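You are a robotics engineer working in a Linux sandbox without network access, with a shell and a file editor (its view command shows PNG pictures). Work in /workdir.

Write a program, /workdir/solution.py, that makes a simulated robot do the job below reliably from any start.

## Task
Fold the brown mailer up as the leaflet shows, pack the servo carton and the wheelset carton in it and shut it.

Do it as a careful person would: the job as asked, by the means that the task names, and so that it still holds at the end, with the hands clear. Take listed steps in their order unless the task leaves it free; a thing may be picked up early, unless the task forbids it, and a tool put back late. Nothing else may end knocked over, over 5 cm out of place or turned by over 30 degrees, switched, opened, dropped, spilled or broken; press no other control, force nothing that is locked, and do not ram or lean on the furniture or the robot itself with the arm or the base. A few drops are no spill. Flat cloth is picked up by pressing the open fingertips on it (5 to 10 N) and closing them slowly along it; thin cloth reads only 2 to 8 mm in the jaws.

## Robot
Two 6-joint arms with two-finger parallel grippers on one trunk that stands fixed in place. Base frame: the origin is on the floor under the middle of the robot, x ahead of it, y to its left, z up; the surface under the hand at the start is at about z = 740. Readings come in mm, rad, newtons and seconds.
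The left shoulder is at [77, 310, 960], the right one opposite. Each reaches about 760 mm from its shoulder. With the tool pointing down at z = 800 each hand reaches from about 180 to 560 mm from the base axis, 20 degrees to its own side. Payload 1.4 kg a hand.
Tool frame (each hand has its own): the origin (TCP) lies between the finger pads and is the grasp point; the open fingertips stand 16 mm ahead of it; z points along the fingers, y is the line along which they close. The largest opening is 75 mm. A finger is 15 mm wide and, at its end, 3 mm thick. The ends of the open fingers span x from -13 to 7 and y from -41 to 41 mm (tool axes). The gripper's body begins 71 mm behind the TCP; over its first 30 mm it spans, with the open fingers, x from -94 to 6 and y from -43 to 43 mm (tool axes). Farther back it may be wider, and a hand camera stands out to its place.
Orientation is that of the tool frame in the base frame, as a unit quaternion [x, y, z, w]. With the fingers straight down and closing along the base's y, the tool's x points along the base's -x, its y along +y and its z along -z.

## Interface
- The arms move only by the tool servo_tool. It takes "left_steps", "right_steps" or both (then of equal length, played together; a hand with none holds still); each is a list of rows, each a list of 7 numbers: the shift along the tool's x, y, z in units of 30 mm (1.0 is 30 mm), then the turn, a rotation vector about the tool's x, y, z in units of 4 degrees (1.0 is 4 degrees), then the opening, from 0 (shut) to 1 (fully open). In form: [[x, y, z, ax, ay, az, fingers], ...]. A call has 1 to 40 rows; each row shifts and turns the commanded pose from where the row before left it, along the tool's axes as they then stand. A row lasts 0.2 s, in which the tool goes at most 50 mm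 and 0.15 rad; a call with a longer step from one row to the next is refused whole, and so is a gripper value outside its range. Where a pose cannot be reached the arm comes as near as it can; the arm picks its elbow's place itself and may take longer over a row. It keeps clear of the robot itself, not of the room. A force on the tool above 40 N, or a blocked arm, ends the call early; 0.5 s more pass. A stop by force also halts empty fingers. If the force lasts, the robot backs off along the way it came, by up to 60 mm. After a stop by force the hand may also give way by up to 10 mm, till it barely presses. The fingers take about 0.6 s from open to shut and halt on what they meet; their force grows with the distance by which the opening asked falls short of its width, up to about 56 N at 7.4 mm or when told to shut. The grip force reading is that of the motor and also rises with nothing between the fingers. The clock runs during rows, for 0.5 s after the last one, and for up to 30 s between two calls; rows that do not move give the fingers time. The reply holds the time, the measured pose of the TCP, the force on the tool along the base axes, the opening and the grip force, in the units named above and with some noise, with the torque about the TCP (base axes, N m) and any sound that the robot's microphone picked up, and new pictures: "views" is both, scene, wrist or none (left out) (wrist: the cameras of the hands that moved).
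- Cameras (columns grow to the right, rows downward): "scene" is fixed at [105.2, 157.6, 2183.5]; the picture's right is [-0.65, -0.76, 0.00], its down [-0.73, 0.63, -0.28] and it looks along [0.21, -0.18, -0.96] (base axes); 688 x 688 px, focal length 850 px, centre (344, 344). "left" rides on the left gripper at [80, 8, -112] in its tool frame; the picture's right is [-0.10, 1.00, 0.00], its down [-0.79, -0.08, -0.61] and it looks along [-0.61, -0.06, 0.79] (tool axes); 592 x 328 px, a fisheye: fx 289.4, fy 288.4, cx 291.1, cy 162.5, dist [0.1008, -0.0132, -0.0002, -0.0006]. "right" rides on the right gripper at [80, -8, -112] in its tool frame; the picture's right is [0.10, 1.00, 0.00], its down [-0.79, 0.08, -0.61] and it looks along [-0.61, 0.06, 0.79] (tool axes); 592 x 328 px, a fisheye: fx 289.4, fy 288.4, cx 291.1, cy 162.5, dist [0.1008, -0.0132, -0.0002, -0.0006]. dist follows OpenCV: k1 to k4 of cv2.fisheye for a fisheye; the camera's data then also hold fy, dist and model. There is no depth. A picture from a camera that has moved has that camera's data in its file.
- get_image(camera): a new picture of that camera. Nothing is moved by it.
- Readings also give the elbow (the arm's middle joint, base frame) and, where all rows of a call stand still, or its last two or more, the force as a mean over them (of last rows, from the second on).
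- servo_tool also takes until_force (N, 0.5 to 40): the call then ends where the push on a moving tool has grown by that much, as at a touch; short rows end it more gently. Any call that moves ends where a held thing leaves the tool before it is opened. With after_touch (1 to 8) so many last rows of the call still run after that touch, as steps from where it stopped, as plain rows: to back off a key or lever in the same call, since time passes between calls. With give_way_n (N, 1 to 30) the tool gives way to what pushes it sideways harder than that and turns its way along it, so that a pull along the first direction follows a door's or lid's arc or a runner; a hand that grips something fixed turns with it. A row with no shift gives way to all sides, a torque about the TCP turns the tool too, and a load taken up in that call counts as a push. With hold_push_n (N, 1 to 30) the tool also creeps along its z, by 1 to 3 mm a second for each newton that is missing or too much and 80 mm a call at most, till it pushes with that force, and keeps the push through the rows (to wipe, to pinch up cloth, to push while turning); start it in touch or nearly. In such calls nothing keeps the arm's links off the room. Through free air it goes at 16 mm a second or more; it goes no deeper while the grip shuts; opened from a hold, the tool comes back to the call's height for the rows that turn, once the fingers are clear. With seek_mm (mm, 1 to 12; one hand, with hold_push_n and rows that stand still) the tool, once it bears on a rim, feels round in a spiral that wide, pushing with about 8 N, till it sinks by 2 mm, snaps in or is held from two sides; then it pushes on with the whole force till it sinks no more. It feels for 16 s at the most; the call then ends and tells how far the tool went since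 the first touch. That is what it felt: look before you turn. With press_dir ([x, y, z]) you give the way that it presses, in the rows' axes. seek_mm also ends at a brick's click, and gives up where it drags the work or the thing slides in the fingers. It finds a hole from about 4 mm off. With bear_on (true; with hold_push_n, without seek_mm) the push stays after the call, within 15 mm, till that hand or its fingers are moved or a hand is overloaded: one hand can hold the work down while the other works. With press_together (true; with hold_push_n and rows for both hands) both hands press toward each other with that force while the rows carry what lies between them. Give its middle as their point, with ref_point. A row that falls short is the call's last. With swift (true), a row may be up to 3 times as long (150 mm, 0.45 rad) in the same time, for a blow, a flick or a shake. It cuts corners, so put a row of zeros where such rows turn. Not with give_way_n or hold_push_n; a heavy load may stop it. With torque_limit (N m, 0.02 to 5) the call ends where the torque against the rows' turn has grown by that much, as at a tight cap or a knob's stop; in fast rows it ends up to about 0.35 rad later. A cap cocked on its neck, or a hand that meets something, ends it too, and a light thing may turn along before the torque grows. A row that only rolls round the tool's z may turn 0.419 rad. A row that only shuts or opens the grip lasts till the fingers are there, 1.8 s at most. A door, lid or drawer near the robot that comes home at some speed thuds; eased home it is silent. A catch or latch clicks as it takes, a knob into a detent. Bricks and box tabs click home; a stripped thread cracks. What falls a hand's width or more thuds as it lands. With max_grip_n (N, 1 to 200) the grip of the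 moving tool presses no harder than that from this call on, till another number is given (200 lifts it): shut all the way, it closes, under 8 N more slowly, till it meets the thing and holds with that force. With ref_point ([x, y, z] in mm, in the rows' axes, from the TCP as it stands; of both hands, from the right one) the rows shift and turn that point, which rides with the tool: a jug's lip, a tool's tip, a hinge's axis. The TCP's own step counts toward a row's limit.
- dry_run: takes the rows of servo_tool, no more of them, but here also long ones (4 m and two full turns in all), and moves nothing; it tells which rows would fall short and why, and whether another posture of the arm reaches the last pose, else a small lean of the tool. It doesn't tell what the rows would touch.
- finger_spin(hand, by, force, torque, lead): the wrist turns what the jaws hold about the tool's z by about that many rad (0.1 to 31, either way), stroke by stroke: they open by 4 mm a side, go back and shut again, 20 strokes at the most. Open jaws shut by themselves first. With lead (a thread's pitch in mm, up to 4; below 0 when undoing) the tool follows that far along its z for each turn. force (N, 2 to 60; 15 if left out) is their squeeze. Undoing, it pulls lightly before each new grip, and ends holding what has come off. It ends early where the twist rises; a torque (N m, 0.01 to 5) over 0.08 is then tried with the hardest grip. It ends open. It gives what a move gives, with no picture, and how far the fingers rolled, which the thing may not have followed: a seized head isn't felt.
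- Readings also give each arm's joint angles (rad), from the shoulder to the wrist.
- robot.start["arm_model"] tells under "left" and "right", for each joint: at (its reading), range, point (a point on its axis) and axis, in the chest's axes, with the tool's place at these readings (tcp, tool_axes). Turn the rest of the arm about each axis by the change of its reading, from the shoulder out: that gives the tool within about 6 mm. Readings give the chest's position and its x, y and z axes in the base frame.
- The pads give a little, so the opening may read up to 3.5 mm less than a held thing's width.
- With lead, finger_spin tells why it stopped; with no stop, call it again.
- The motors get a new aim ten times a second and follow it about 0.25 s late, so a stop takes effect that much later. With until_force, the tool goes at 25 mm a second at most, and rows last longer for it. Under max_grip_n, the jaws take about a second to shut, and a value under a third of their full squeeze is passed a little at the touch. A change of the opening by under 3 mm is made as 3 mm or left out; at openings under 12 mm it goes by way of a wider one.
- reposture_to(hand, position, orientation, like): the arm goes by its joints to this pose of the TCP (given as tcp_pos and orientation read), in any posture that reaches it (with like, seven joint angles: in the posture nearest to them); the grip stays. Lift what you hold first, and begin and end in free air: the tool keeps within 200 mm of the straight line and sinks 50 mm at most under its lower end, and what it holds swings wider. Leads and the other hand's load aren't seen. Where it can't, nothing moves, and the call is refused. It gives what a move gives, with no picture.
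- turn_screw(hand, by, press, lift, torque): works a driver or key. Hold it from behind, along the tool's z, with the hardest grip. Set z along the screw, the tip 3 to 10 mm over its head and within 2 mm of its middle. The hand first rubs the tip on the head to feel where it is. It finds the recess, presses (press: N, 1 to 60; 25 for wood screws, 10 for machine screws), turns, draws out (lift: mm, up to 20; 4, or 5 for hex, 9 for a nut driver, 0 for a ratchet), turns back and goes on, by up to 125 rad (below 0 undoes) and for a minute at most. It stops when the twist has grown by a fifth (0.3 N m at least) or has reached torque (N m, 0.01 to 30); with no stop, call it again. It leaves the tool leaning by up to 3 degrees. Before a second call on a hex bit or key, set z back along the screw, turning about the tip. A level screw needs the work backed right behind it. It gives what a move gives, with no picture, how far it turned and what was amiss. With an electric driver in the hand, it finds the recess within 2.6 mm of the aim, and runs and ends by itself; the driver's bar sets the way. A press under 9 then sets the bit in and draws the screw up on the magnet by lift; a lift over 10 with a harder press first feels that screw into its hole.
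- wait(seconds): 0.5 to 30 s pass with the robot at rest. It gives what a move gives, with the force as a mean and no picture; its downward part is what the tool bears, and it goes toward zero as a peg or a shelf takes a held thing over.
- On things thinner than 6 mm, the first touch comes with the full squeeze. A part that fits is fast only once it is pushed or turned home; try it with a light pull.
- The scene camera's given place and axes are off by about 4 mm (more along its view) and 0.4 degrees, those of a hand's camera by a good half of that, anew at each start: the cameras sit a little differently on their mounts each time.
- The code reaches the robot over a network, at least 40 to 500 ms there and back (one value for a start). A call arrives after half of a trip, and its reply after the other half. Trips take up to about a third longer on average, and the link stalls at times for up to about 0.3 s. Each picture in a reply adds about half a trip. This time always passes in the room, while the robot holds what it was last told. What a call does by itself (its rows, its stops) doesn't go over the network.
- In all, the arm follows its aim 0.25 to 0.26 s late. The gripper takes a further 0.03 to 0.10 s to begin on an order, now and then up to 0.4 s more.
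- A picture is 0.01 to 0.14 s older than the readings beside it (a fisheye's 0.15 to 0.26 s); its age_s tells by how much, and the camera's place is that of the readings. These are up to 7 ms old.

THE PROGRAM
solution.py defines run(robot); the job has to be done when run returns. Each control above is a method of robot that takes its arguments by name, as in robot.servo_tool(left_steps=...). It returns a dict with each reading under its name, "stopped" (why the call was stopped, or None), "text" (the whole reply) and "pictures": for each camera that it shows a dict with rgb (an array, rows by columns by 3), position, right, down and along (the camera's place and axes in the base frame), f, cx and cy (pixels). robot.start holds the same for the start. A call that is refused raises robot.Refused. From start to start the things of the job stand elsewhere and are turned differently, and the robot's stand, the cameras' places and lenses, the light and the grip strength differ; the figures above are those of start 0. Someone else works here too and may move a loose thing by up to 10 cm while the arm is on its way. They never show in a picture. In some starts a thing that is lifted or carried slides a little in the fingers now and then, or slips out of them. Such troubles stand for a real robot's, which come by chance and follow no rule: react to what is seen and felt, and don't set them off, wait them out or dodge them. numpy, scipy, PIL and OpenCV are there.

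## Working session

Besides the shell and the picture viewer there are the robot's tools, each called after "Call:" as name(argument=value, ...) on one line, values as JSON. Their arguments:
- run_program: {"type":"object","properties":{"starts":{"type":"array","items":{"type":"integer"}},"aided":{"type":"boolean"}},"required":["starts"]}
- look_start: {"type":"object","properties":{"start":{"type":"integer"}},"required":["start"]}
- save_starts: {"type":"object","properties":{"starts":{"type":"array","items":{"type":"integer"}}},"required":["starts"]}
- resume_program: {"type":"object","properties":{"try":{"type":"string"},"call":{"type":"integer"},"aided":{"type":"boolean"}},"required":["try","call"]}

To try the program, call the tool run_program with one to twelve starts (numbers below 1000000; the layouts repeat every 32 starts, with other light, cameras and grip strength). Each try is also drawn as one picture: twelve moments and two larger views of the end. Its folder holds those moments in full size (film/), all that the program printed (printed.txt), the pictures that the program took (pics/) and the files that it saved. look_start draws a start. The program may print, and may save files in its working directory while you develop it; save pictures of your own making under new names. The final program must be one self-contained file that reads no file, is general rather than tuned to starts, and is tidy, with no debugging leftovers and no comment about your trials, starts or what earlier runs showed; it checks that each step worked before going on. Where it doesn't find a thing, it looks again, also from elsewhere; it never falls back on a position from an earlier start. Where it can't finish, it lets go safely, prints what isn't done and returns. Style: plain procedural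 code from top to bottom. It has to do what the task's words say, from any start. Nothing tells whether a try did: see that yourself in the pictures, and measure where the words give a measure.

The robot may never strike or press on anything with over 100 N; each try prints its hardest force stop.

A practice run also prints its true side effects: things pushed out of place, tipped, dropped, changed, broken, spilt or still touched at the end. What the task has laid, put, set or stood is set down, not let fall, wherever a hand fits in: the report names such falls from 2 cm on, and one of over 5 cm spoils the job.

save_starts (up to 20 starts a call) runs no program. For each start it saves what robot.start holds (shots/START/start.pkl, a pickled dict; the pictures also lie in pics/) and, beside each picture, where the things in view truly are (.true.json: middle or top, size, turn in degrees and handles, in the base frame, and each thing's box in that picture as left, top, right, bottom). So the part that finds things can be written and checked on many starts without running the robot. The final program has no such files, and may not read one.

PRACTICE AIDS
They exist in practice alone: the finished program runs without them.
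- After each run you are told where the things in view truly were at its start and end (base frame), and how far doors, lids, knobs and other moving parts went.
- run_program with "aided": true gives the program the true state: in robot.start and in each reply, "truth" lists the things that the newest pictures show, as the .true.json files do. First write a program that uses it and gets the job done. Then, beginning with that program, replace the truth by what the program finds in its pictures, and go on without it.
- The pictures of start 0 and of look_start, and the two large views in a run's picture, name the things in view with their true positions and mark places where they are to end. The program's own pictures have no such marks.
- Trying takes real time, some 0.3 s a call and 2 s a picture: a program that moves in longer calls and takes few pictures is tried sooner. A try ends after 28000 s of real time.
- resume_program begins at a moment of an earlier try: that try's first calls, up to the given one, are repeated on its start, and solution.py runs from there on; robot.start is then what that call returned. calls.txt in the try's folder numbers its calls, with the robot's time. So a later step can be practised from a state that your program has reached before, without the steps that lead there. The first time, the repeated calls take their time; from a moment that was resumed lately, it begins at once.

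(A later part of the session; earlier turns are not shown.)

```bash
cd /workdir && cat core.py
```

```text
import re

import cv2
import numpy as np
from scipy.ndimage import map_coordinates
from scipy.spatial.transform import Rotation
from dev import say

# ---------------------------------------------------------------- geometry

TABLE = 740.0
SIDE = {'left': 1, 'right': -1}
OTHER = {'left': 'right', 'right': 'left'}
DOWN = np.diag([-1.0, 1.0, -1.0])
EYE = np.eye(3)


def vec(*values):
    return np.array(values, float)


def turn(v):
    """Rotation matrix of a rotation vector."""
    return cv2.Rodrigues(np.asarray(v, float))[0]


def unturn(R):
    """Rotation vector of a rotation matrix."""
    return Rotation.from_matrix(R).as_rotvec()


def rx(degrees):
    return turn([np.radians(degrees), 0, 0])


def ry(degrees):
    return turn([0, np.radians(degrees), 0])


def rz(degrees):
    return turn([0, 0, np.radians(degrees)])


def wrap(degrees, period=360):
    return (degrees + period / 2) % period - period / 2


# ---------------------------------------------------------------- arm model

JOINTS = [0, 1, 3, 4, 5, 6]
FRICTION = vec(5.5, 22, 14.5, 11, 11.5, 10) / 1000   # rad that a joint trails its aim
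STIFFNESS = vec(80, 80, 80, 10, 10, 10)             # N m / rad
BACKLASH = vec(3, 1, 0, 1, 1, 1.5) / 1000
LEAST_BEND = .56                                    # rad; a straighter elbow could snap through
TIP = vec(0, 0, 16)
# joint zeros (6), shift and tilt of the arm's foot (5), shift and turn of its camera (6)
SPREAD = np.r_[.008, .02, .02, .04, .04, .05, 2, 2, 2, .003, .003, 2, 2, 2, .003, .003, .003]

ARM = {}
STATE = {}


def set_up(robot):
    """Takes over the arms' models and their present posture."""
    STATE.clear()
    STATE.update(robot=robot, reply=robot.start, heard=[], latched=False, load=None, folds={}, meant={}, loose={}, scene_fix=np.zeros(6))
    for hand in SIDE:
        model = robot.start['arm_model'][hand]
        chest = vec(0, 0, round(robot.start['chest position'][2]))
        axes = np.array(model['axis'])[JOINTS]
        q = np.array(model['at'])[JOINTS]
        ARM[hand] = arm = dict(
            at=q, limits=np.array(model['range'])[JOINTS], points=np.array(model['point'])[JOINTS] + chest,
            axes=axes / np.linalg.norm(axes, axis=1)[:, None], tcp=model['tcp'] + chest,
            tool=Rotation.from_matrix(np.transpose(model['tool_axes'])).as_matrix(),
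            errors=np.zeros(len(SPREAD)), goal=q, aim=q, sense=np.zeros(6), trim=np.zeros(6), grip=1.0,
            push=np.zeros(3), bearing=TIP, lost=False)
        p, R = nominal_pose(hand, q)
        place, axes = camera_of(robot.start['pictures'][hand])
        arm['camera'] = R.T @ (place - p), R.T @ axes


def nominal_pose(hand, q, jacobian=False):
    """Pose of the TCP as the robot reckons it from its joints."""
    arm = ARM[hand]
    R, p, axes, points = EYE, np.zeros(3), [], []
    for axis, point, angle in zip(arm['axes'], arm['points'], q - arm['at']):
        axes.append(R @ axis)
        points.append(R @ point + p)
        R = R @ turn(axis * angle)
        p = points[-1] - R @ point
    tcp = R @ arm['tcp'] + p
    if jacobian:
        return tcp, R @ arm['tool'], np.array(axes), np.array(points)
    return tcp, R @ arm['tool']


def true_pose(hand, q, errors=None):
    """Place of the fingertips' middle and the tool's axes, with the arm's measured errors."""
    e = ARM[hand]['errors'] if errors is None else errors
    p, R = nominal_pose(hand, q + e[:6])
    foot, tilt = ARM[hand]['points'][0], turn([e[9], e[10], 0])
    return foot + e[6:9] + tilt @ (p + R @ TIP - foot), tilt @ R


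def true_camera(hand, q, errors=None):
    e = ARM[hand]['errors'] if errors is None else errors
    p, R = true_pose(hand, q, e)
    place, axes = ARM[hand]['camera']
    return p + R @ (place - TIP + e[11:14]), R @ turn(e[14:17]) @ axes


def solve_joints(hand, p, R, q=None, rounds=60):
    """Joints that bring the fingertips to a pose, and how far they miss it; the place counts most."""
    arm = ARM[hand]
    if q is None:
        foot = arm['points'][0]
        q = vec(arm['axes'][0, 2] * np.arctan2(p[1] - foot[1], p[0] - foot[0]), .6, 1.5, .6, np.pi / 2, 0)
    low, high = arm['limits'][:, 0] + .04, arm['limits'][:, 1] - .04
    low[2] = LEAST_BEND
    weight = vec(1, 1, 1, 60, 60, 60)
    for _ in range(rounds):
        now, axes_now = true_pose(hand, q)
        miss = np.r_[p - now, unturn(R @ axes_now.T)] * weight
        if np.linalg.norm(miss) < .03:
            break
        _, _, axes, points = nominal_pose(hand, q + arm['errors'][:6], True)
        J = np.vstack([np.cross(axes, now - points).T, axes.T]) * weight[:, None]
        step = np.linalg.solve(J.T @ J + 9 * np.eye(6), J.T @ miss)
        J = J * ~((q <= low) & (step < 0) | (q >= high) & (step > 0))
        step = np.linalg.solve(J.T @ J + 9 * np.eye(6), J.T @ miss)
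        if np.abs(step).max() < 1e-4:
            break
        q = np.clip(q + step * min(1, .4 / np.abs(step).max()), low, high)
    return q, np.linalg.norm(miss)


def joints(hand, reply=None):
    """The joints' readings, less the gears' play."""
    reply = reply or STATE['reply']
    return np.array(reply[hand + '_joint angles'])[JOINTS] - BACKLASH * ARM[hand]['sense']


def tip(hand):
    return true_pose(hand, joints(hand))[0]


def goal(hand):
    return true_pose(hand, ARM[hand]['goal'])


# ---------------------------------------------------------------- motion

def trace(hand, waypoints, speed=120):
    """Goals, one a row, along straight lines through (place, axes[, opening[, push]]) waypoints."""
    arm, path = ARM[hand], []
    q, grip0, push0 = arm['goal'], arm['grip'], arm['push']
    p0, R0 = goal(hand)
    for p1, R1, *more in waypoints:
        grip1 = more[0] if more else grip0
        push1 = np.array(more[1], float) if more[1:] else np.zeros(3)
        w = unturn(R1 @ R0.T)
        way = max(np.linalg.norm(p1 - p0), 5 * np.linalg.norm(push1 - push0), 15 * abs(grip1 - grip0))
        n = int(np.ceil(max(way * 5 / speed, np.linalg.norm(w) / min(.11, speed / 700), 1)))
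        for k in np.arange(1, n + 1) / n:
            q, miss = solve_joints(hand, p0 + (p1 - p0) * k, turn(w * k) @ R0, q)
            STATE['miss'] = max(STATE.get('miss', 0), miss)
            path.append((q, grip0 + (grip1 - grip0) * k, push0 + (push1 - push0) * k))
        p0, R0, grip0, push0 = p1, R1, grip1, push1
    return path


def swing(hand, p, R, grip=None):
    """Goals, one a row, straight through joint space to a pose."""
    q0, (q1, miss) = ARM[hand]['goal'], solve_joints(hand, p, R)
    STATE['miss'] = max(STATE.get('miss', 0), miss)
    n = int(np.abs((q1 - q0) / vec(.07, .07, .08, .11, .11, .13)).max()) + 1
    return [(q0 + (q1 - q0) * k / n, ARM[hand]['grip'] if grip is None else grip, np.zeros(3)) for k in range(1, n + 1)]


def stay(hand):
    return [(ARM[hand]['goal'], ARM[hand]['grip'], ARM[hand]['push'])]


def rows_for(hand, path):
    """Turns goals into rows, leading each joint by what its friction and the push make it trail."""
    arm, rows = ARM[hand], []
    for q, grip, push in path:
        arm['sense'] = np.clip(arm['sense'] + (q - arm['goal']) / .002, -1, 1)
        arm['trim'] = arm['trim'] * np.exp(-np.abs(q - arm['goal']) / .1)
        p, R, axes, points = nominal_pose(hand, q, True)
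        bend = np.cross(axes, p + R @ arm['bearing'] - points) @ push / 1000 / STIFFNESS
        aim = q + arm['sense'] * (FRICTION * .9 + BACKLASH) + arm['trim'] + bend
        aim = np.clip(aim, arm['limits'][:, 0] + .005, arm['limits'][:, 1] - .005)
        for n in range(1, 30):
            poses = [nominal_pose(hand, arm['aim'] + (aim - arm['aim']) * k / n) for k in range(n + 1)]
            steps = [np.r_[a[1].T @ (b[0] - a[0]) / 30, np.degrees(unturn(a[1].T @ b[1])) / 4, np.clip(grip, 0, 1)]
                     for a, b in zip(poses, poses[1:])]
            if all(np.linalg.norm(s[:3]) < 1.62 and np.linalg.norm(s[3:6]) < 2.1 for s in steps):
                break
        rows.append([s.tolist() for s in steps])
        arm.update(goal=q, aim=aim, grip=grip, push=push)
    return rows


def play(paths, rest=1, **options):
    """Runs the hands' paths together."""
    count = max(len(path) for path in paths.values())
    groups = {hand: rows_for(hand, path + (count - len(path)) * path[-1:]) for hand, path in paths.items()}
    rows, goals = {hand: [] for hand in paths}, []
    for k in range(count):
        longest = max(len(group[k]) for group in groups.values())
        goals += [k] * longest
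        for hand, group in groups.items():
            rows[hand] += group[k] + [[0.0] * 6 + group[k][0][6:]] * (longest - len(group[k]))
    for hand in rows:
        rows[hand] += [[0.0] * 6 + rows[hand][-1][6:]] * rest
    for k in range(0, len(rows[hand]), 40):
        steps = {hand + '_steps': r[k:k + 40] for hand, r in rows.items()}
        reply = STATE['reply'] = STATE['robot'].servo_tool(**steps, **options)
        STATE['heard'] += re.findall('heard: (.*)', reply['text'])
        for hand in re.findall('(left|right) hand out of reach', reply['text']):
            ARM[hand]['lost'] = True
        if reply['stopped']:
            take_over(paths)
            row = re.search(r'row (\d+).*left the tool', reply['stopped'])
            if row:
                done = goals[min(k + int(row[1]), len(goals) - 1)]
                return play({hand: path[done:] or path[-1:] for hand, path in paths.items()}, rest, **options)
            break
    return reply


def take_over(moving):
    """After a stop both arms aim where they stand; a hand that was pinning something takes its push up again."""
    for hand, arm in ARM.items():
        arm.update(aim=np.array(STATE['reply'][hand + '_joint angles'])[JOINTS], lost=False)
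        if hand in moving:
            arm.update(goal=arm['aim'], trim=np.zeros(6), push=np.zeros(3))
    for hand, arm in ARM.items():
        if arm['push'].any():
            play({hand: stay(hand)})


def move(hand, *waypoints, speed=120, **options):
    return play({hand: trace(hand, waypoints, speed)}, **options)


def regain(hand):
    """Sends an arm that has strayed from its aim there by its joints, in free air."""
    arm = ARM[hand]
    if arm['lost'] or np.linalg.norm(tip(hand) - goal(hand)[0]) > 30:
        say('regain', hand, arm['lost'], tip(hand) - goal(hand)[0])
        p, R = nominal_pose(hand, arm['aim'])
        try:
            STATE['reply'] = STATE['robot'].reposture_to(hand=hand, position=p.tolist(), like=np.insert(arm['aim'], 2, 0).tolist(),
                                                         orientation=Rotation.from_matrix(R).as_quat().tolist())
            arm['lost'] = False
        except STATE['robot'].Refused:
            settle(hand)
        say('regained', tip(hand) - goal(hand)[0])


def settle(*hands, within=1.0, tries=3):
    """Corrects what the joints still miss of their goals, in free air."""
    for _ in range(tries):
        off = [hand for hand in hands if np.linalg.norm(tip(hand) - goal(hand)[0]) > within]
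        if not off:
            return
        for hand in off:
            arm = ARM[hand]
            miss = arm['goal'] - joints(hand)
            moving = np.abs(miss) > vec(1.1, 1.1, 1.5, 2.5, 2.5, 6) / 1000
            onward = np.sign(miss) * arm['sense'] > .5
            arm['trim'] = np.clip(arm['trim'] + miss * moving * np.where(onward, 1, .7), -.03, .03)
            arm['sense'] = np.where(moving, np.sign(miss), arm['sense'])
        play({hand: stay(hand) for hand in off})


# ---------------------------------------------------------------- cameras

def camera_of(picture):
    axes = np.transpose([picture['right'], picture['down'], picture['along']])
    return np.array(picture['position'], float), Rotation.from_matrix(axes).as_matrix()


def project(picture, camera, points):
    X = (points - camera[0]) @ camera[1]
    if 'dist' not in picture:
        return vec(picture['cx'], picture['cy']) + picture['f'] * X[..., :2] / X[..., 2:]
    r = np.hypot(X[..., :1], X[..., 1:2]) + 1e-9
    t = np.minimum(np.arctan2(r, X[..., 2:]), 1.6)
    bent = t * np.polyval(np.r_[picture['dist'][::-1], 1], t * t)
    return vec(picture['cx'], picture['cy']) + vec(picture['f'], picture['fy']) * X[..., :2] * bent / r


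def colours(picture):
    """Redness, blueness and brightness, as logarithms."""
    f = picture['rgb'].astype('f4') + 3
    layers = np.log(f[..., 0] / f[..., 1]), np.log(f[..., 2] / f[..., 1]), np.log(f.mean(-1))
    return [cv2.GaussianBlur(layer, (0, 0), .7) for layer in layers]


def arc(x, y, radius, start, end, count):
    return [(x + radius * np.cos(a), y + radius * np.sin(a)) for a in np.radians(np.linspace(start, end, count))]


def mirrored(half):
    """Outline (along, across) from its right half, given as (across, along)."""
    return np.array([(u, -v) for v, u in half] + [(u, v) for v, u in half[::-1]], float)


# The mailer's frame: x from the middle of its base to the lid, y to the left.
OUTLINE = mirrored(arc(0, -119.2, 11, 90, 0, 5) + [
    (85, -119.2), (85, -117.5), (110, -116), (135.4, -101), (135.4, -60), (132, -56), (153.5, -55.6),
    (153.5, -51.6), (160, -51.6), (223.8, -48.7), (223.8, -38), (226, -36), (226, -21), (223.8, -19),
    (223.8, 19), (226, 21), (226, 36), (223.8, 38), (223.8, 48.7), (160, 51.6), (153.5, 51.6), (153.5, 55.6),
    (132, 56), (135.4, 60), (135.4, 101), (110, 116), (85, 117.5), (78, 121), (91, 124), (105.7, 133),
    (121, 148.5), (133.6, 166.5), (133.6, 198.3), (77.5, 218.3), (77.5, 224), (72.8, 224)] + arc(52.8, 263.4, 20, 0, 90, 5))


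def both_sides(name, parent, hinge, outline):
    """A panel of the left side, from (along, across) corners, and its mirror image."""
    return {f'{hand} {name}': (parent.format(hand), vec(0, s * hinge, 1.5), vec(0, s, 0), np.array(outline[::s]) * [1, s])
            for hand, s in SIDE.items()}


def across(parent, hinge, outline):
    """A panel whose crease runs from left to right, from the (across, along) corners of its right half."""
    return parent, vec(hinge, 0, 1.5), vec(np.sign(hinge), 0, 0), mirrored(outline)


# Each panel: what it hangs on, a point of that crease, the way it points when flat, and its outline.
PANELS = {
    'base': (None, None, None, mirrored([(88, -54), (88, 54)])),
    'front wall': across('base', -54, arc(0, -119.2, 11, 90, 0, 4) + [(85, -119.2), (85, -54)]),
    'back wall': across('base', 54, [(85, 54), (85, 119)]),
    'lid': across('back wall', 119, [(77, 119), (77, 223.5)]),
    'tuck flap': across('lid', 223.5, [(72.8, 223.5)] + arc(52.8, 263.4, 20, 0, 90, 4)),
    **both_sides('front ear', 'front wall', 85, [(-117.5, 85), (-57, 85), (-60, 135.4), (-101, 135.4), (-116, 110)]),
    **both_sides('back ear', 'back wall', 85, [(57, 85), (117.5, 85), (116, 110), (101, 135.4), (60, 135.4)]),
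    **both_sides('outer wall', 'base', 88, [(-55.5, 88), (55.5, 88), (55.5, 153.3), (-55.5, 153.3)]),
    **both_sides('wall top', '{} outer wall', 153.3, [(-51.6, 153.3), (51.6, 153.3), (51.6, 160), (-51.6, 160)]),
    **both_sides('inner wall', '{} wall top', 160, [(-51.6, 160), (51.6, 160), (48.7, 224.4), (-48.7, 224.4)]),
    **both_sides('lid wing', 'lid', 77, [(121, 77), (218.3, 77), (198.3, 133.6), (166.5, 133.6), (148.5, 121), (133, 105.7),
                                         (124, 91)])}


def fold_up(folds):
    """For each panel, the turn and shift that take it from the flat blank to these crease angles."""
    placed = {'base': (EYE, np.zeros(3))}
    for name, (parent, hinge, outward, _) in list(PANELS.items())[1:]:
        R0, t0 = placed[parent]
        R = turn(vec(outward[1], -outward[0], 0) * np.radians(folds.get(name, 0)))
        placed[name] = R0 @ R, R0 @ (hinge - R @ hinge) + t0
    return placed


def edge_samples(polygon, step=4.0, gap=2.5):
    """Points along a polygon's sides and the outward normals there."""
    points, normals = [], []
    for a, b in zip(polygon, np.roll(polygon, -1, 0)):
        length = np.linalg.norm(b - a)
        if length >= 7:
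            t = (b - a) / length
            for s in np.linspace(gap, length - gap, max(int(length / step), 1)):
                points.append([*(a + t * s), 2.5])
                normals.append([t[1], -t[0], 0])
    return np.array(points), np.array(normals)


RIM, RIM_NORMAL = edge_samples(OUTLINE)


def find_edges(layers, uv, normal, reach):
    """Along each normal, the offset in pixels at which card gives way to table, and whether it does."""
    s = np.arange(-reach - 4, reach + 4.01, .5)
    at = uv[:, None] + normal[:, None] * s[None, :, None]
    red, blue, light = (map_coordinates(layer, [at[..., 1], at[..., 0]], order=1, cval=np.nan) for layer in layers)
    brown = red - blue
    drop = cv2.filter2D(np.nan_to_num(brown), -1, np.r_[np.ones(6), 0, -np.ones(6)][None])
    best = drop[:, 8:-8].argmax(1) + 8
    window = np.arange(len(uv))[:, None], best[:, None] + np.arange(-7, 8)
    brown_near, light_near = brown[window], light[window]
    inner, outer = brown_near[:, :3].mean(1), brown_near[:, -3:].mean(1)
    share = np.clip((brown_near[:, 2:-2] - outer[:, None]) / (inner - outer + 1e-6)[:, None], -.2, 1.2)
    found = (np.isfinite(brown).all(1) & (inner - outer > .18)
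             & (np.abs(light_near[:, :3].mean(1) - light_near[:, -3:].mean(1)) < .6))
    return np.where(found, s[best] + (share.sum(1) - 5.5) / 2, 0), found


def shifted(camera, change):
    """A camera pose after a shift and a turn about the frame's origin."""
    R = turn(change[3:])
    return R @ camera[0] + change[:3], R @ camera[1]


def fit_camera(picture, camera, reaches):
    """The camera's pose in the flat blank's frame, its information matrix and the count of fitting points."""
    layers = colours(picture)
    stiff = np.diag([1e-3] * 3 + [50] * 3)
    for reach in reaches:
        uv = project(picture, camera, RIM)
        along = project(picture, camera, RIM + np.cross([0, 0, 1], RIM_NORMAL)) - uv
        normal = along[:, ::-1] * [1, -1] / (np.linalg.norm(along, axis=1)[:, None] + 1e-9)
        normal *= np.sign(((project(picture, camera, RIM + RIM_NORMAL) - uv) * normal).sum(1))[:, None]
        offset, found = find_edges(layers, uv, normal, reach)
        J = np.stack([((project(picture, shifted(camera, d), RIM) - uv) * normal).sum(1) / d.sum()
                      for d in np.diag([.1] * 3 + [1e-3] * 3)], 1)
        change = np.zeros(6)
        for scale in reach / vec(1, 2, 3, 4, 5, 5):
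            weight = found / (1 + ((offset - J @ change) / scale) ** 2) ** 2
            information = J.T @ (J * weight[:, None])
            change = np.linalg.solve(information + stiff, J.T @ (weight * offset))
        camera = shifted(camera, change)
    return camera, information, int((found & (np.abs(offset - J @ change) < 1.5)).sum())


def frame(pose):
    """Origin and axes of a thing that lies on the table at (x, y, degrees)."""
    return vec(pose[0], pose[1], TABLE), rz(pose[2])


def seen_from(pose, camera):
    origin, axes = frame(pose)
    return axes.T @ (camera[0] - origin), axes.T @ camera[1]


def scene_camera(picture, fix=None):
    fix = STATE['scene_fix'] if fix is None else fix
    place, axes = camera_of(picture)
    return place + fix[:3], turn(fix[3:]) @ axes


def fit_views(shots, pose, reaches):
    """The cameras' poses over the flat blank, for those (camera, picture, joints) in which its outline fits."""
    views = []
    for name, picture, q in shots:
        camera = scene_camera(picture) if q is None else true_camera(name, q)
        camera, information, count = fit_camera(picture, seen_from(pose, camera), (12, 8, 4, 3, 3) if q is None else reaches)
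        say('view', name, count)
        if count > 100:
            spread = np.linalg.inv(information + 1e-6 * np.eye(6)) + np.diag([.5] * 3 + [.002] * 3) ** 2
            views.append(dict(name=name, q=q, picture=picture, camera=camera, root=np.linalg.cholesky(np.linalg.inv(spread)).T))
    return views


def calibrate(views, pose):
    """Fits the arms' errors, the scene camera's and the blank's pose to all views; gives the pose."""
    n = len(SPREAD)
    spread = np.r_[SPREAD, SPREAD, 4, 4, 8, .007, .007, .007, 100, 100, 30]
    centre = np.r_[np.zeros(2 * n + 6), pose]
    x = np.r_[ARM['left']['errors'], ARM['right']['errors'], STATE['scene_fix'], pose]
    own = {'left': np.arange(n), 'right': n + np.arange(n), 'scene': 2 * n + np.arange(6)}

    def misfit(view, values):
        errors, pose = values[:-3], values[-3:]
        camera = scene_camera(view['picture'], errors) if view['q'] is None else true_camera(view['name'], view['q'], errors)
        place, axes = seen_from(pose, camera)
        R = axes @ view['camera'][1].T
        return view['root'] @ np.r_[place - R @ view['camera'][0], unturn(R)]

    for step in range(6):
        H, g = np.eye(len(x)), (centre - x) / spread
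        for view in views:
            used = np.r_[own[view['name']], 2 * n + 6 + np.arange(3)]
            r = misfit(view, x[used])
            J = np.stack([(misfit(view, x[used] + d) - r) * 1e3 for d in np.diag(spread[used] / 1e3)], 1)
            view['misfit'] = np.linalg.norm(r)
            weight = 1 / (1 + (view['misfit'] / 5) ** 2) if step > 1 else 1
            H[np.ix_(used, used)] += weight * J.T @ J
            g[used] -= weight * J.T @ r
        x = x + spread * np.linalg.solve(H, g)
    ARM['left']['errors'], ARM['right']['errors'], STATE['scene_fix'] = x[:n], x[n:2 * n], x[2 * n:2 * n + 6]
    return x[-3:]


SLABS = {name: np.array([(*corner, z) for corner in panel[3] for z in (0, 3)]) for name, panel in PANELS.items()}
```

```bash
cd /workdir && cat sight.py dev.py
```

```text
from core import *
from scipy.optimize import least_squares

# ---------------------------------------------------------------- finding things

CARTONS = {'servo carton': vec(72, 44, 20), 'wheelset carton': vec(80, 38, 19)}


def snap(*names):
    """New pictures, each with its camera's true pose and its colours less the table's."""
    return [as_view(name, STATE['robot'].get_image(camera=name)['pictures'][name]) for name in names]


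def hidden(picture, camera):
    """The pixels that the arms cover, taken as rods that taper from one radius to another."""
    mask = np.zeros(picture['rgb'].shape[:2], 'u1')
    for hand, s in SIDE.items():
        tcp, R, axes, (_, shoulder, elbow, wrist, motor, flange) = nominal_pose(hand, joints(hand) + ARM[hand]['errors'][:6], True)
        crank = elbow + .2 * (wrist - elbow) + .3 * np.cross(wrist - elbow, axes[2])
        rods = [(shoulder, elbow, 48, 56), (elbow, crank, 56, 52), (crank, wrist, 44, 38), (wrist, flange, 42, 40),
                (motor, 1.4 * motor - .4 * flange, 44, 44), (flange, tcp + R @ vec(-45, 0, -100), 40, 44)]
        parts = [((0, 0, -135), (85, 8 * s, -118), 12, 24)]
        for side in (1, -1):
            jaw = side * (STATE['reply'][hand + '_width'] / 2 + 4)
            parts += [((-75, 22 * side, -90), (-12, 22 * side, -90), 32, 32), ((-38, jaw, -55), (0, jaw, 10), 38, 10)]
        for a, b, first, last in rods + [(tcp + R @ a, tcp + R @ b, *radii) for a, b, *radii in parts]:
            for middle, radius in zip(np.linspace(a, b, 12), np.linspace(first, last, 12)):
                depth = (middle - camera[0]) @ camera[1][:, 2]
                if depth > 2 * radius:
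                    cv2.circle(mask, np.int32(project(picture, camera, middle)).tolist(), int(picture['f'] * radius / depth), 1, -1)
    return mask > 0


def as_view(name, picture):
    camera = scene_camera(picture) if name == 'scene' else true_camera(name, joints(name))
    tones = np.dstack(colours(picture))
    if name == 'scene':
        tones[hidden(picture, camera)] = 9
    X, Y = np.mgrid[340:700:8, -460:460:8]
    uv = project(picture, camera, np.dstack([X, Y, X * 0 + TABLE]).reshape(-1, 3)).astype(int)
    uv = uv[((uv >= 0) & (uv < tones.shape[1::-1])).all(1)]
    samples = tones[uv[:, 1], uv[:, 0]]
    samples = np.vstack([samples[samples[:, 0] < 9], tones[0, :1]])
    samples = samples[samples[:, 2] >= np.median(samples[:, 2]) - .7]
    table = np.median(samples[samples[:, 0] <= np.percentile(samples[:, 0], 50)], 0)
    tones -= table.astype('f4')
    glare = (picture['rgb'][..., 0] > 248) & (tones[..., 1] > -.3)
    tones[glare, 0] = np.maximum(tones[glare, 0], -1.15 * tones[glare, 1])
    return dict(picture=picture, camera=camera, tones=tones)


def top_view(view, step):
    """A view's tones on the table's plane; rows run along x from 100, columns along y from -700."""
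    X, Y = np.mgrid[100:860:step, -700:700:step]
    uv = project(view['picture'], view['camera'], np.dstack([X, Y, X * 0 + TABLE])).astype('f4')
    return cv2.remap(view['tones'], uv[..., 0], uv[..., 1], cv2.INTER_LINEAR, borderValue=(9, 9, 9)).transpose(2, 0, 1)


def on_table(view, points):
    """Where the camera's rays through these points meet the table."""
    eye = view['camera'][0]
    return eye[:2] + (points - eye)[..., :2] * (eye[2] - TABLE) / np.maximum(eye[2] - points[..., 2:], 10)


def find_table_edge(view):
    """The x of the table's near edge."""
    red, blue, light = top_view(view, 2)[:, :150, 150:550]
    table = (np.abs(red) < .07) & (np.abs(blue) < .1) & (np.abs(light + .3) < .55)
    return 100 + 2 * (np.argmax((table[6:] & table[4:-2] & ~table[1:-5] & ~table[:-6]).sum(1)) + 3.0)


def carton_patches(view, name):
    """Outlines, on the table's plane, of the patches that have a carton's colour."""
    red, blue, light = top_view(view, 1.5)
    tint = np.minimum(blue - red, 2.5 * blue) if name == 'servo carton' else np.minimum(-1.25 * blue - 1.5 * red, -blue)
    mask = tint > np.where(light > .08, .1, .2)
    mask = cv2.morphologyEx(mask.astype('u1'), cv2.MORPH_CLOSE, np.ones((7, 7)))
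    mask = cv2.morphologyEx(mask, cv2.MORPH_OPEN, np.ones((3, 3)))
    outlines = [np.float32(c[:, 0, ::-1] * 1.5 + [100, -700]) for c in cv2.findContours(mask, cv2.RETR_EXTERNAL, cv2.CHAIN_APPROX_NONE)[0]]
    return [outline for outline in outlines if 300 < cv2.contourArea(outline) < 12000]


def find_carton(name, views):
    """A carton's pose and its size as it lies, from the view that shows it best, or None."""
    rays = np.transpose(arc(0, 0, 1, 0, 345, 24))
    corners = np.array([(x, y, z) for x in (-.5, .5) for y in (-.5, .5) for z in (0, 1)])
    best = (2.5, None)
    for view in views:
        for outline in carton_patches(view, name):
            box = cv2.boxPoints(cv2.minAreaRect(outline))
            long = max(np.diff(box[:3], axis=0), key=np.linalg.norm)
            for doubt, order in ((0, [0, 1, 2]), (1, [0, 2, 1]), (1.5, [1, 2, 0])):
                size = CARTONS[name][order]

                def misfit(pose):
                    origin, axes = frame(pose)
                    return (on_table(view, origin + corners * size @ axes.T) @ rays).max(0) - (outline @ rays).max(0)

                for spin in (0, 60, 120):
                    fit = least_squares(misfit, [*box.mean(0), np.degrees(np.arctan2(long[1], long[0])) + spin], max_nfev=12)
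                    error = doubt + fit.fun.std() + max(abs(fit.fun.mean() - 1) - 2, 0)
                    if error < best[0]:
                        best = error, (fit.x, size); STATE['mean']=fit.fun.mean()
    STATE['carton_fit'] = best[0]
    return best[1]


def card_map(view, centre):
    """For each square millimetre round a place: 1 where the view shows card, -1 where table, 0 where anything else."""
    X, Y = np.mgrid[-380:380, -380:380] + np.reshape(centre, (2, 1, 1))
    uv = project(view['picture'], view['camera'], np.dstack([X, Y, X * 0 + TABLE])).astype('f4')
    red, blue, light = cv2.remap(view['tones'], uv[..., 0], uv[..., 1], cv2.INTER_LINEAR, borderValue=(9, 9, 9)).transpose(2, 0, 1)
    known = (np.abs(blue + .9 * red) < .085 + .35 * np.clip(red, 0, 1)) & (np.abs(red - .2) < .3) & (light > -1.3)
    known &= X > STATE['edge'] + 3
    return np.float32(np.clip((red - .12) / .08, -1, 1) * known)


def silhouette(view, centre, pose, folds):
    """The mailer's shape on that map."""
    origin, axes = frame(pose)
    mask = np.zeros((760, 760), 'u1')
    for name, (R, t) in fold_up(folds).items():
        spots = on_table(view, SLABS[name] @ (axes @ R).T + origin + axes @ t) - centre + 380
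        cv2.fillConvexPoly(mask, cv2.convexHull(np.int32(spots[:, ::-1] * 16)), 1, shift=4)
    return mask


def search_mailer(view, folds, angles):
    """The mailer's rough pose, wherever it lies."""
    centre = vec(430, -30)
    cards = np.pad(cv2.resize(card_map(view, centre), (152, 152), interpolation=cv2.INTER_AREA), 52)
    best = (-np.inf, None)
    for angle in angles:
        shape = cv2.resize(np.float32(silhouette(view, centre, (*centre, angle), folds)), (152, 152), interpolation=cv2.INTER_AREA)
        pattern = 2 * shape - cv2.dilate(shape, np.ones((7, 7)))
        _, score, _, (column, row) = cv2.minMaxLoc(cv2.matchTemplate(cards, pattern, cv2.TM_CCORR))
        if score > best[0]:
            best = score, vec(*(centre + 5 * vec(row - 52, column - 52)), wrap(angle))
    return best[1]


def fit_mailer(view, pose, folds, loose):
    """The pose and the loose creases' angles that explain a view best, with their cost and the area left unexplained."""
    centre = np.round(pose[:2])
    cards = card_map(view, centre)
    start = np.r_[pose, [folds.get(name, 0) for name in loose]]
    spread = np.r_[8, 8, 4, list(loose.values())]

    def cost(x):
        mask = silhouette(view, centre, x[:3], {**folds, **dict(zip(loose, x[3:]))})
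        return 25 * (((x - start) / spread) ** 2).sum() - cv2.mean(cards, mask)[0] * cv2.countNonZero(mask)

    x, least = start, cost(start)
    for step in np.geomspace(1.6, .04, 9):
        for _ in range(6):
            before = x
            for change in [*np.diag(spread * step), None]:
                change = x - before if change is None else change
                for trial in (x + change, x - change):
                    value = cost(trial)
                    if value < least - 1e-6:
                        x, least = trial, value
                        break
            if x is before:
                break
    folds = {**folds, **dict(zip(loose, x[3:]))}
    mask = silhouette(view, centre, x[:3], folds)
    near = cv2.dilate(mask, np.ones((61, 61)))
    wrong = np.uint8(np.where(mask, cards < -.5, near & (cards > .5)))
    STATE['dbg'] = cards, mask
    return dict(pose=x[:3], folds=folds, cost=least, wrong=cv2.countNonZero(cv2.erode(wrong, np.ones((5, 5)))))
import pickle, os, json, time, copy, cv2, numpy as np
np.set_printoptions(precision=1,suppress=True,linewidth=220)
_f=None
def say(*a):
    global _f
    if _f is None: _f=open('notes.txt','w')
    print(*[round(float(x),1) if isinstance(x,(float,np.floating)) else x for x in a],file=_f,flush=True)
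def pack(r):
    r=dict(r)
    if r.get('pictures'): r['pictures']={k:{**p,'rgb':cv2.imencode('.png',p['rgb'])[1]} for k,p in r['pictures'].items()}
    return r
def unpack(r):
    r=dict(r)
    if r.get('pictures'): r['pictures']={k:{**p,'rgb':cv2.imdecode(p['rgb'],1)} for k,p in r['pictures'].items()}
    return r
def load(run):
    L=[]
    with open(f'/workdir/runs/{run}/log.pkl','rb') as f:
        while True:
            try: L.append(pickle.load(f))
            except EOFError: return L
class Rec:
    """Logs every reply; on a resumed try, serves the first replies from the earlier try's log."""
    def __init__(s,robot,run=None,call=0,watch=False):
        s.r=robot; s.Refused=getattr(robot,'Refused',Exception); s.n=0; s.truth={}; s.watch=watch; s.seen={}
        s.cache=load(run)[:call+1] if run and (robot is None or robot.start['t']>0) else []
        s.f=open('log.pkl','wb')
        s.start=unpack(s.cache[0][2]) if s.cache else robot.start
        s.note('start',{},s.start)
    def note(s,name,kw,r):
        pickle.dump((name,kw,pack(r)),s.f); s.f.flush()
        s.last=r
        if r.get('pictures'): s.fresh=set()
        for x in r.get('truth') or []:
            s.truth[x['name'].replace('brown mailer ','')]=x
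            if r.get('pictures'): s.fresh.add(x['name'].replace('brown mailer ',''))
    def __getattr__(s,name):
        def call(**kw):
            s.n+=1
            if s.watch and name=='servo_tool' and any(not any(v[-1][:6]) for k,v in kw.items() if 'steps' in k): kw['views']=s.watch if isinstance(s.watch,str) else 'scene'
            if s.n<len(s.cache):
                if s.cache[s.n][0]!=name: say('!! cache mismatch',s.n,name)
                elif any(np.shape(kw[k])!=np.shape(s.cache[s.n][1].get(k)) or np.abs(np.array(kw[k])-s.cache[s.n][1][k]).max()>.02 for k in kw if 'steps' in k): say('!! cache differs',s.n)
                r=unpack(s.cache[s.n][2])
            else: r=getattr(s.r,name)(**kw)
            s.note(name,kw,r)
            if s.watch and r.get('pictures'):
                f=s.folds(); ch={n:f[n] for n in f if abs(f[n]-s.seen.get(n,f[n]))>1.0}
                s.seen={**f,**s.seen,**ch}
                if ch: say(s.n,'~',' '.join(f"{''.join(w[0] for w in n.split()).upper()}={v:.0f}" for n,v in ch.items()))
            if r.get('stopped'): say('!! stopped',s.n,r['stopped'][:110])
            known=[l for l in r.get('text','').split('\n') if l and not l.startswith(('t:','left_','right_','chest','left joints','right joints','truth','stops so far','taken')) and 'stopped in row' not in l]
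            if known and known!=['taken']: say('   >>',s.n,known)
            return r
        return call
    def angles(s):
        ab=lambda n:''.join(w[0] for w in n.split()).upper() if ' ' in n else n
        return ' '.join(f"{ab(n)}={x['now']:.1f}" for n,x in sorted(s.truth.items()) if 'now' in x and n in s.fresh and abs(x['now'])>1.5)
    def pose(s):
        m=s.truth['brown mailer']; return np.array([*m['centre'][:2],(m['yaw']+270)%360-180])
    def folds(s):
        return {n:x['now'] for n,x in s.truth.items() if 'now' in x}
def force(hand):
    """Tip force (mailer frame) from the joints' deflection, less friction; the wrist counts most."""
    import core
    arm=core.ARM[hand]; q=np.array(core.STATE['reply'][hand+'_joint angles'])[core.JOINTS]
    p,R,axes,points=core.nominal_pose(hand,q,True); J=np.cross(axes,p+R@core.TIP-points)/1000
    tau=(arm['aim']-q-arm['sense']*core.FRICTION)*core.STIFFNESS; w=1/(core.FRICTION*core.STIFFNESS)
    F=np.linalg.lstsq(J*w[:,None],tau*w,rcond=None)[0]
    return core.frame(core.STATE['pose'])[1].T@F*np.array([1,core.SIDE[hand],1])
```

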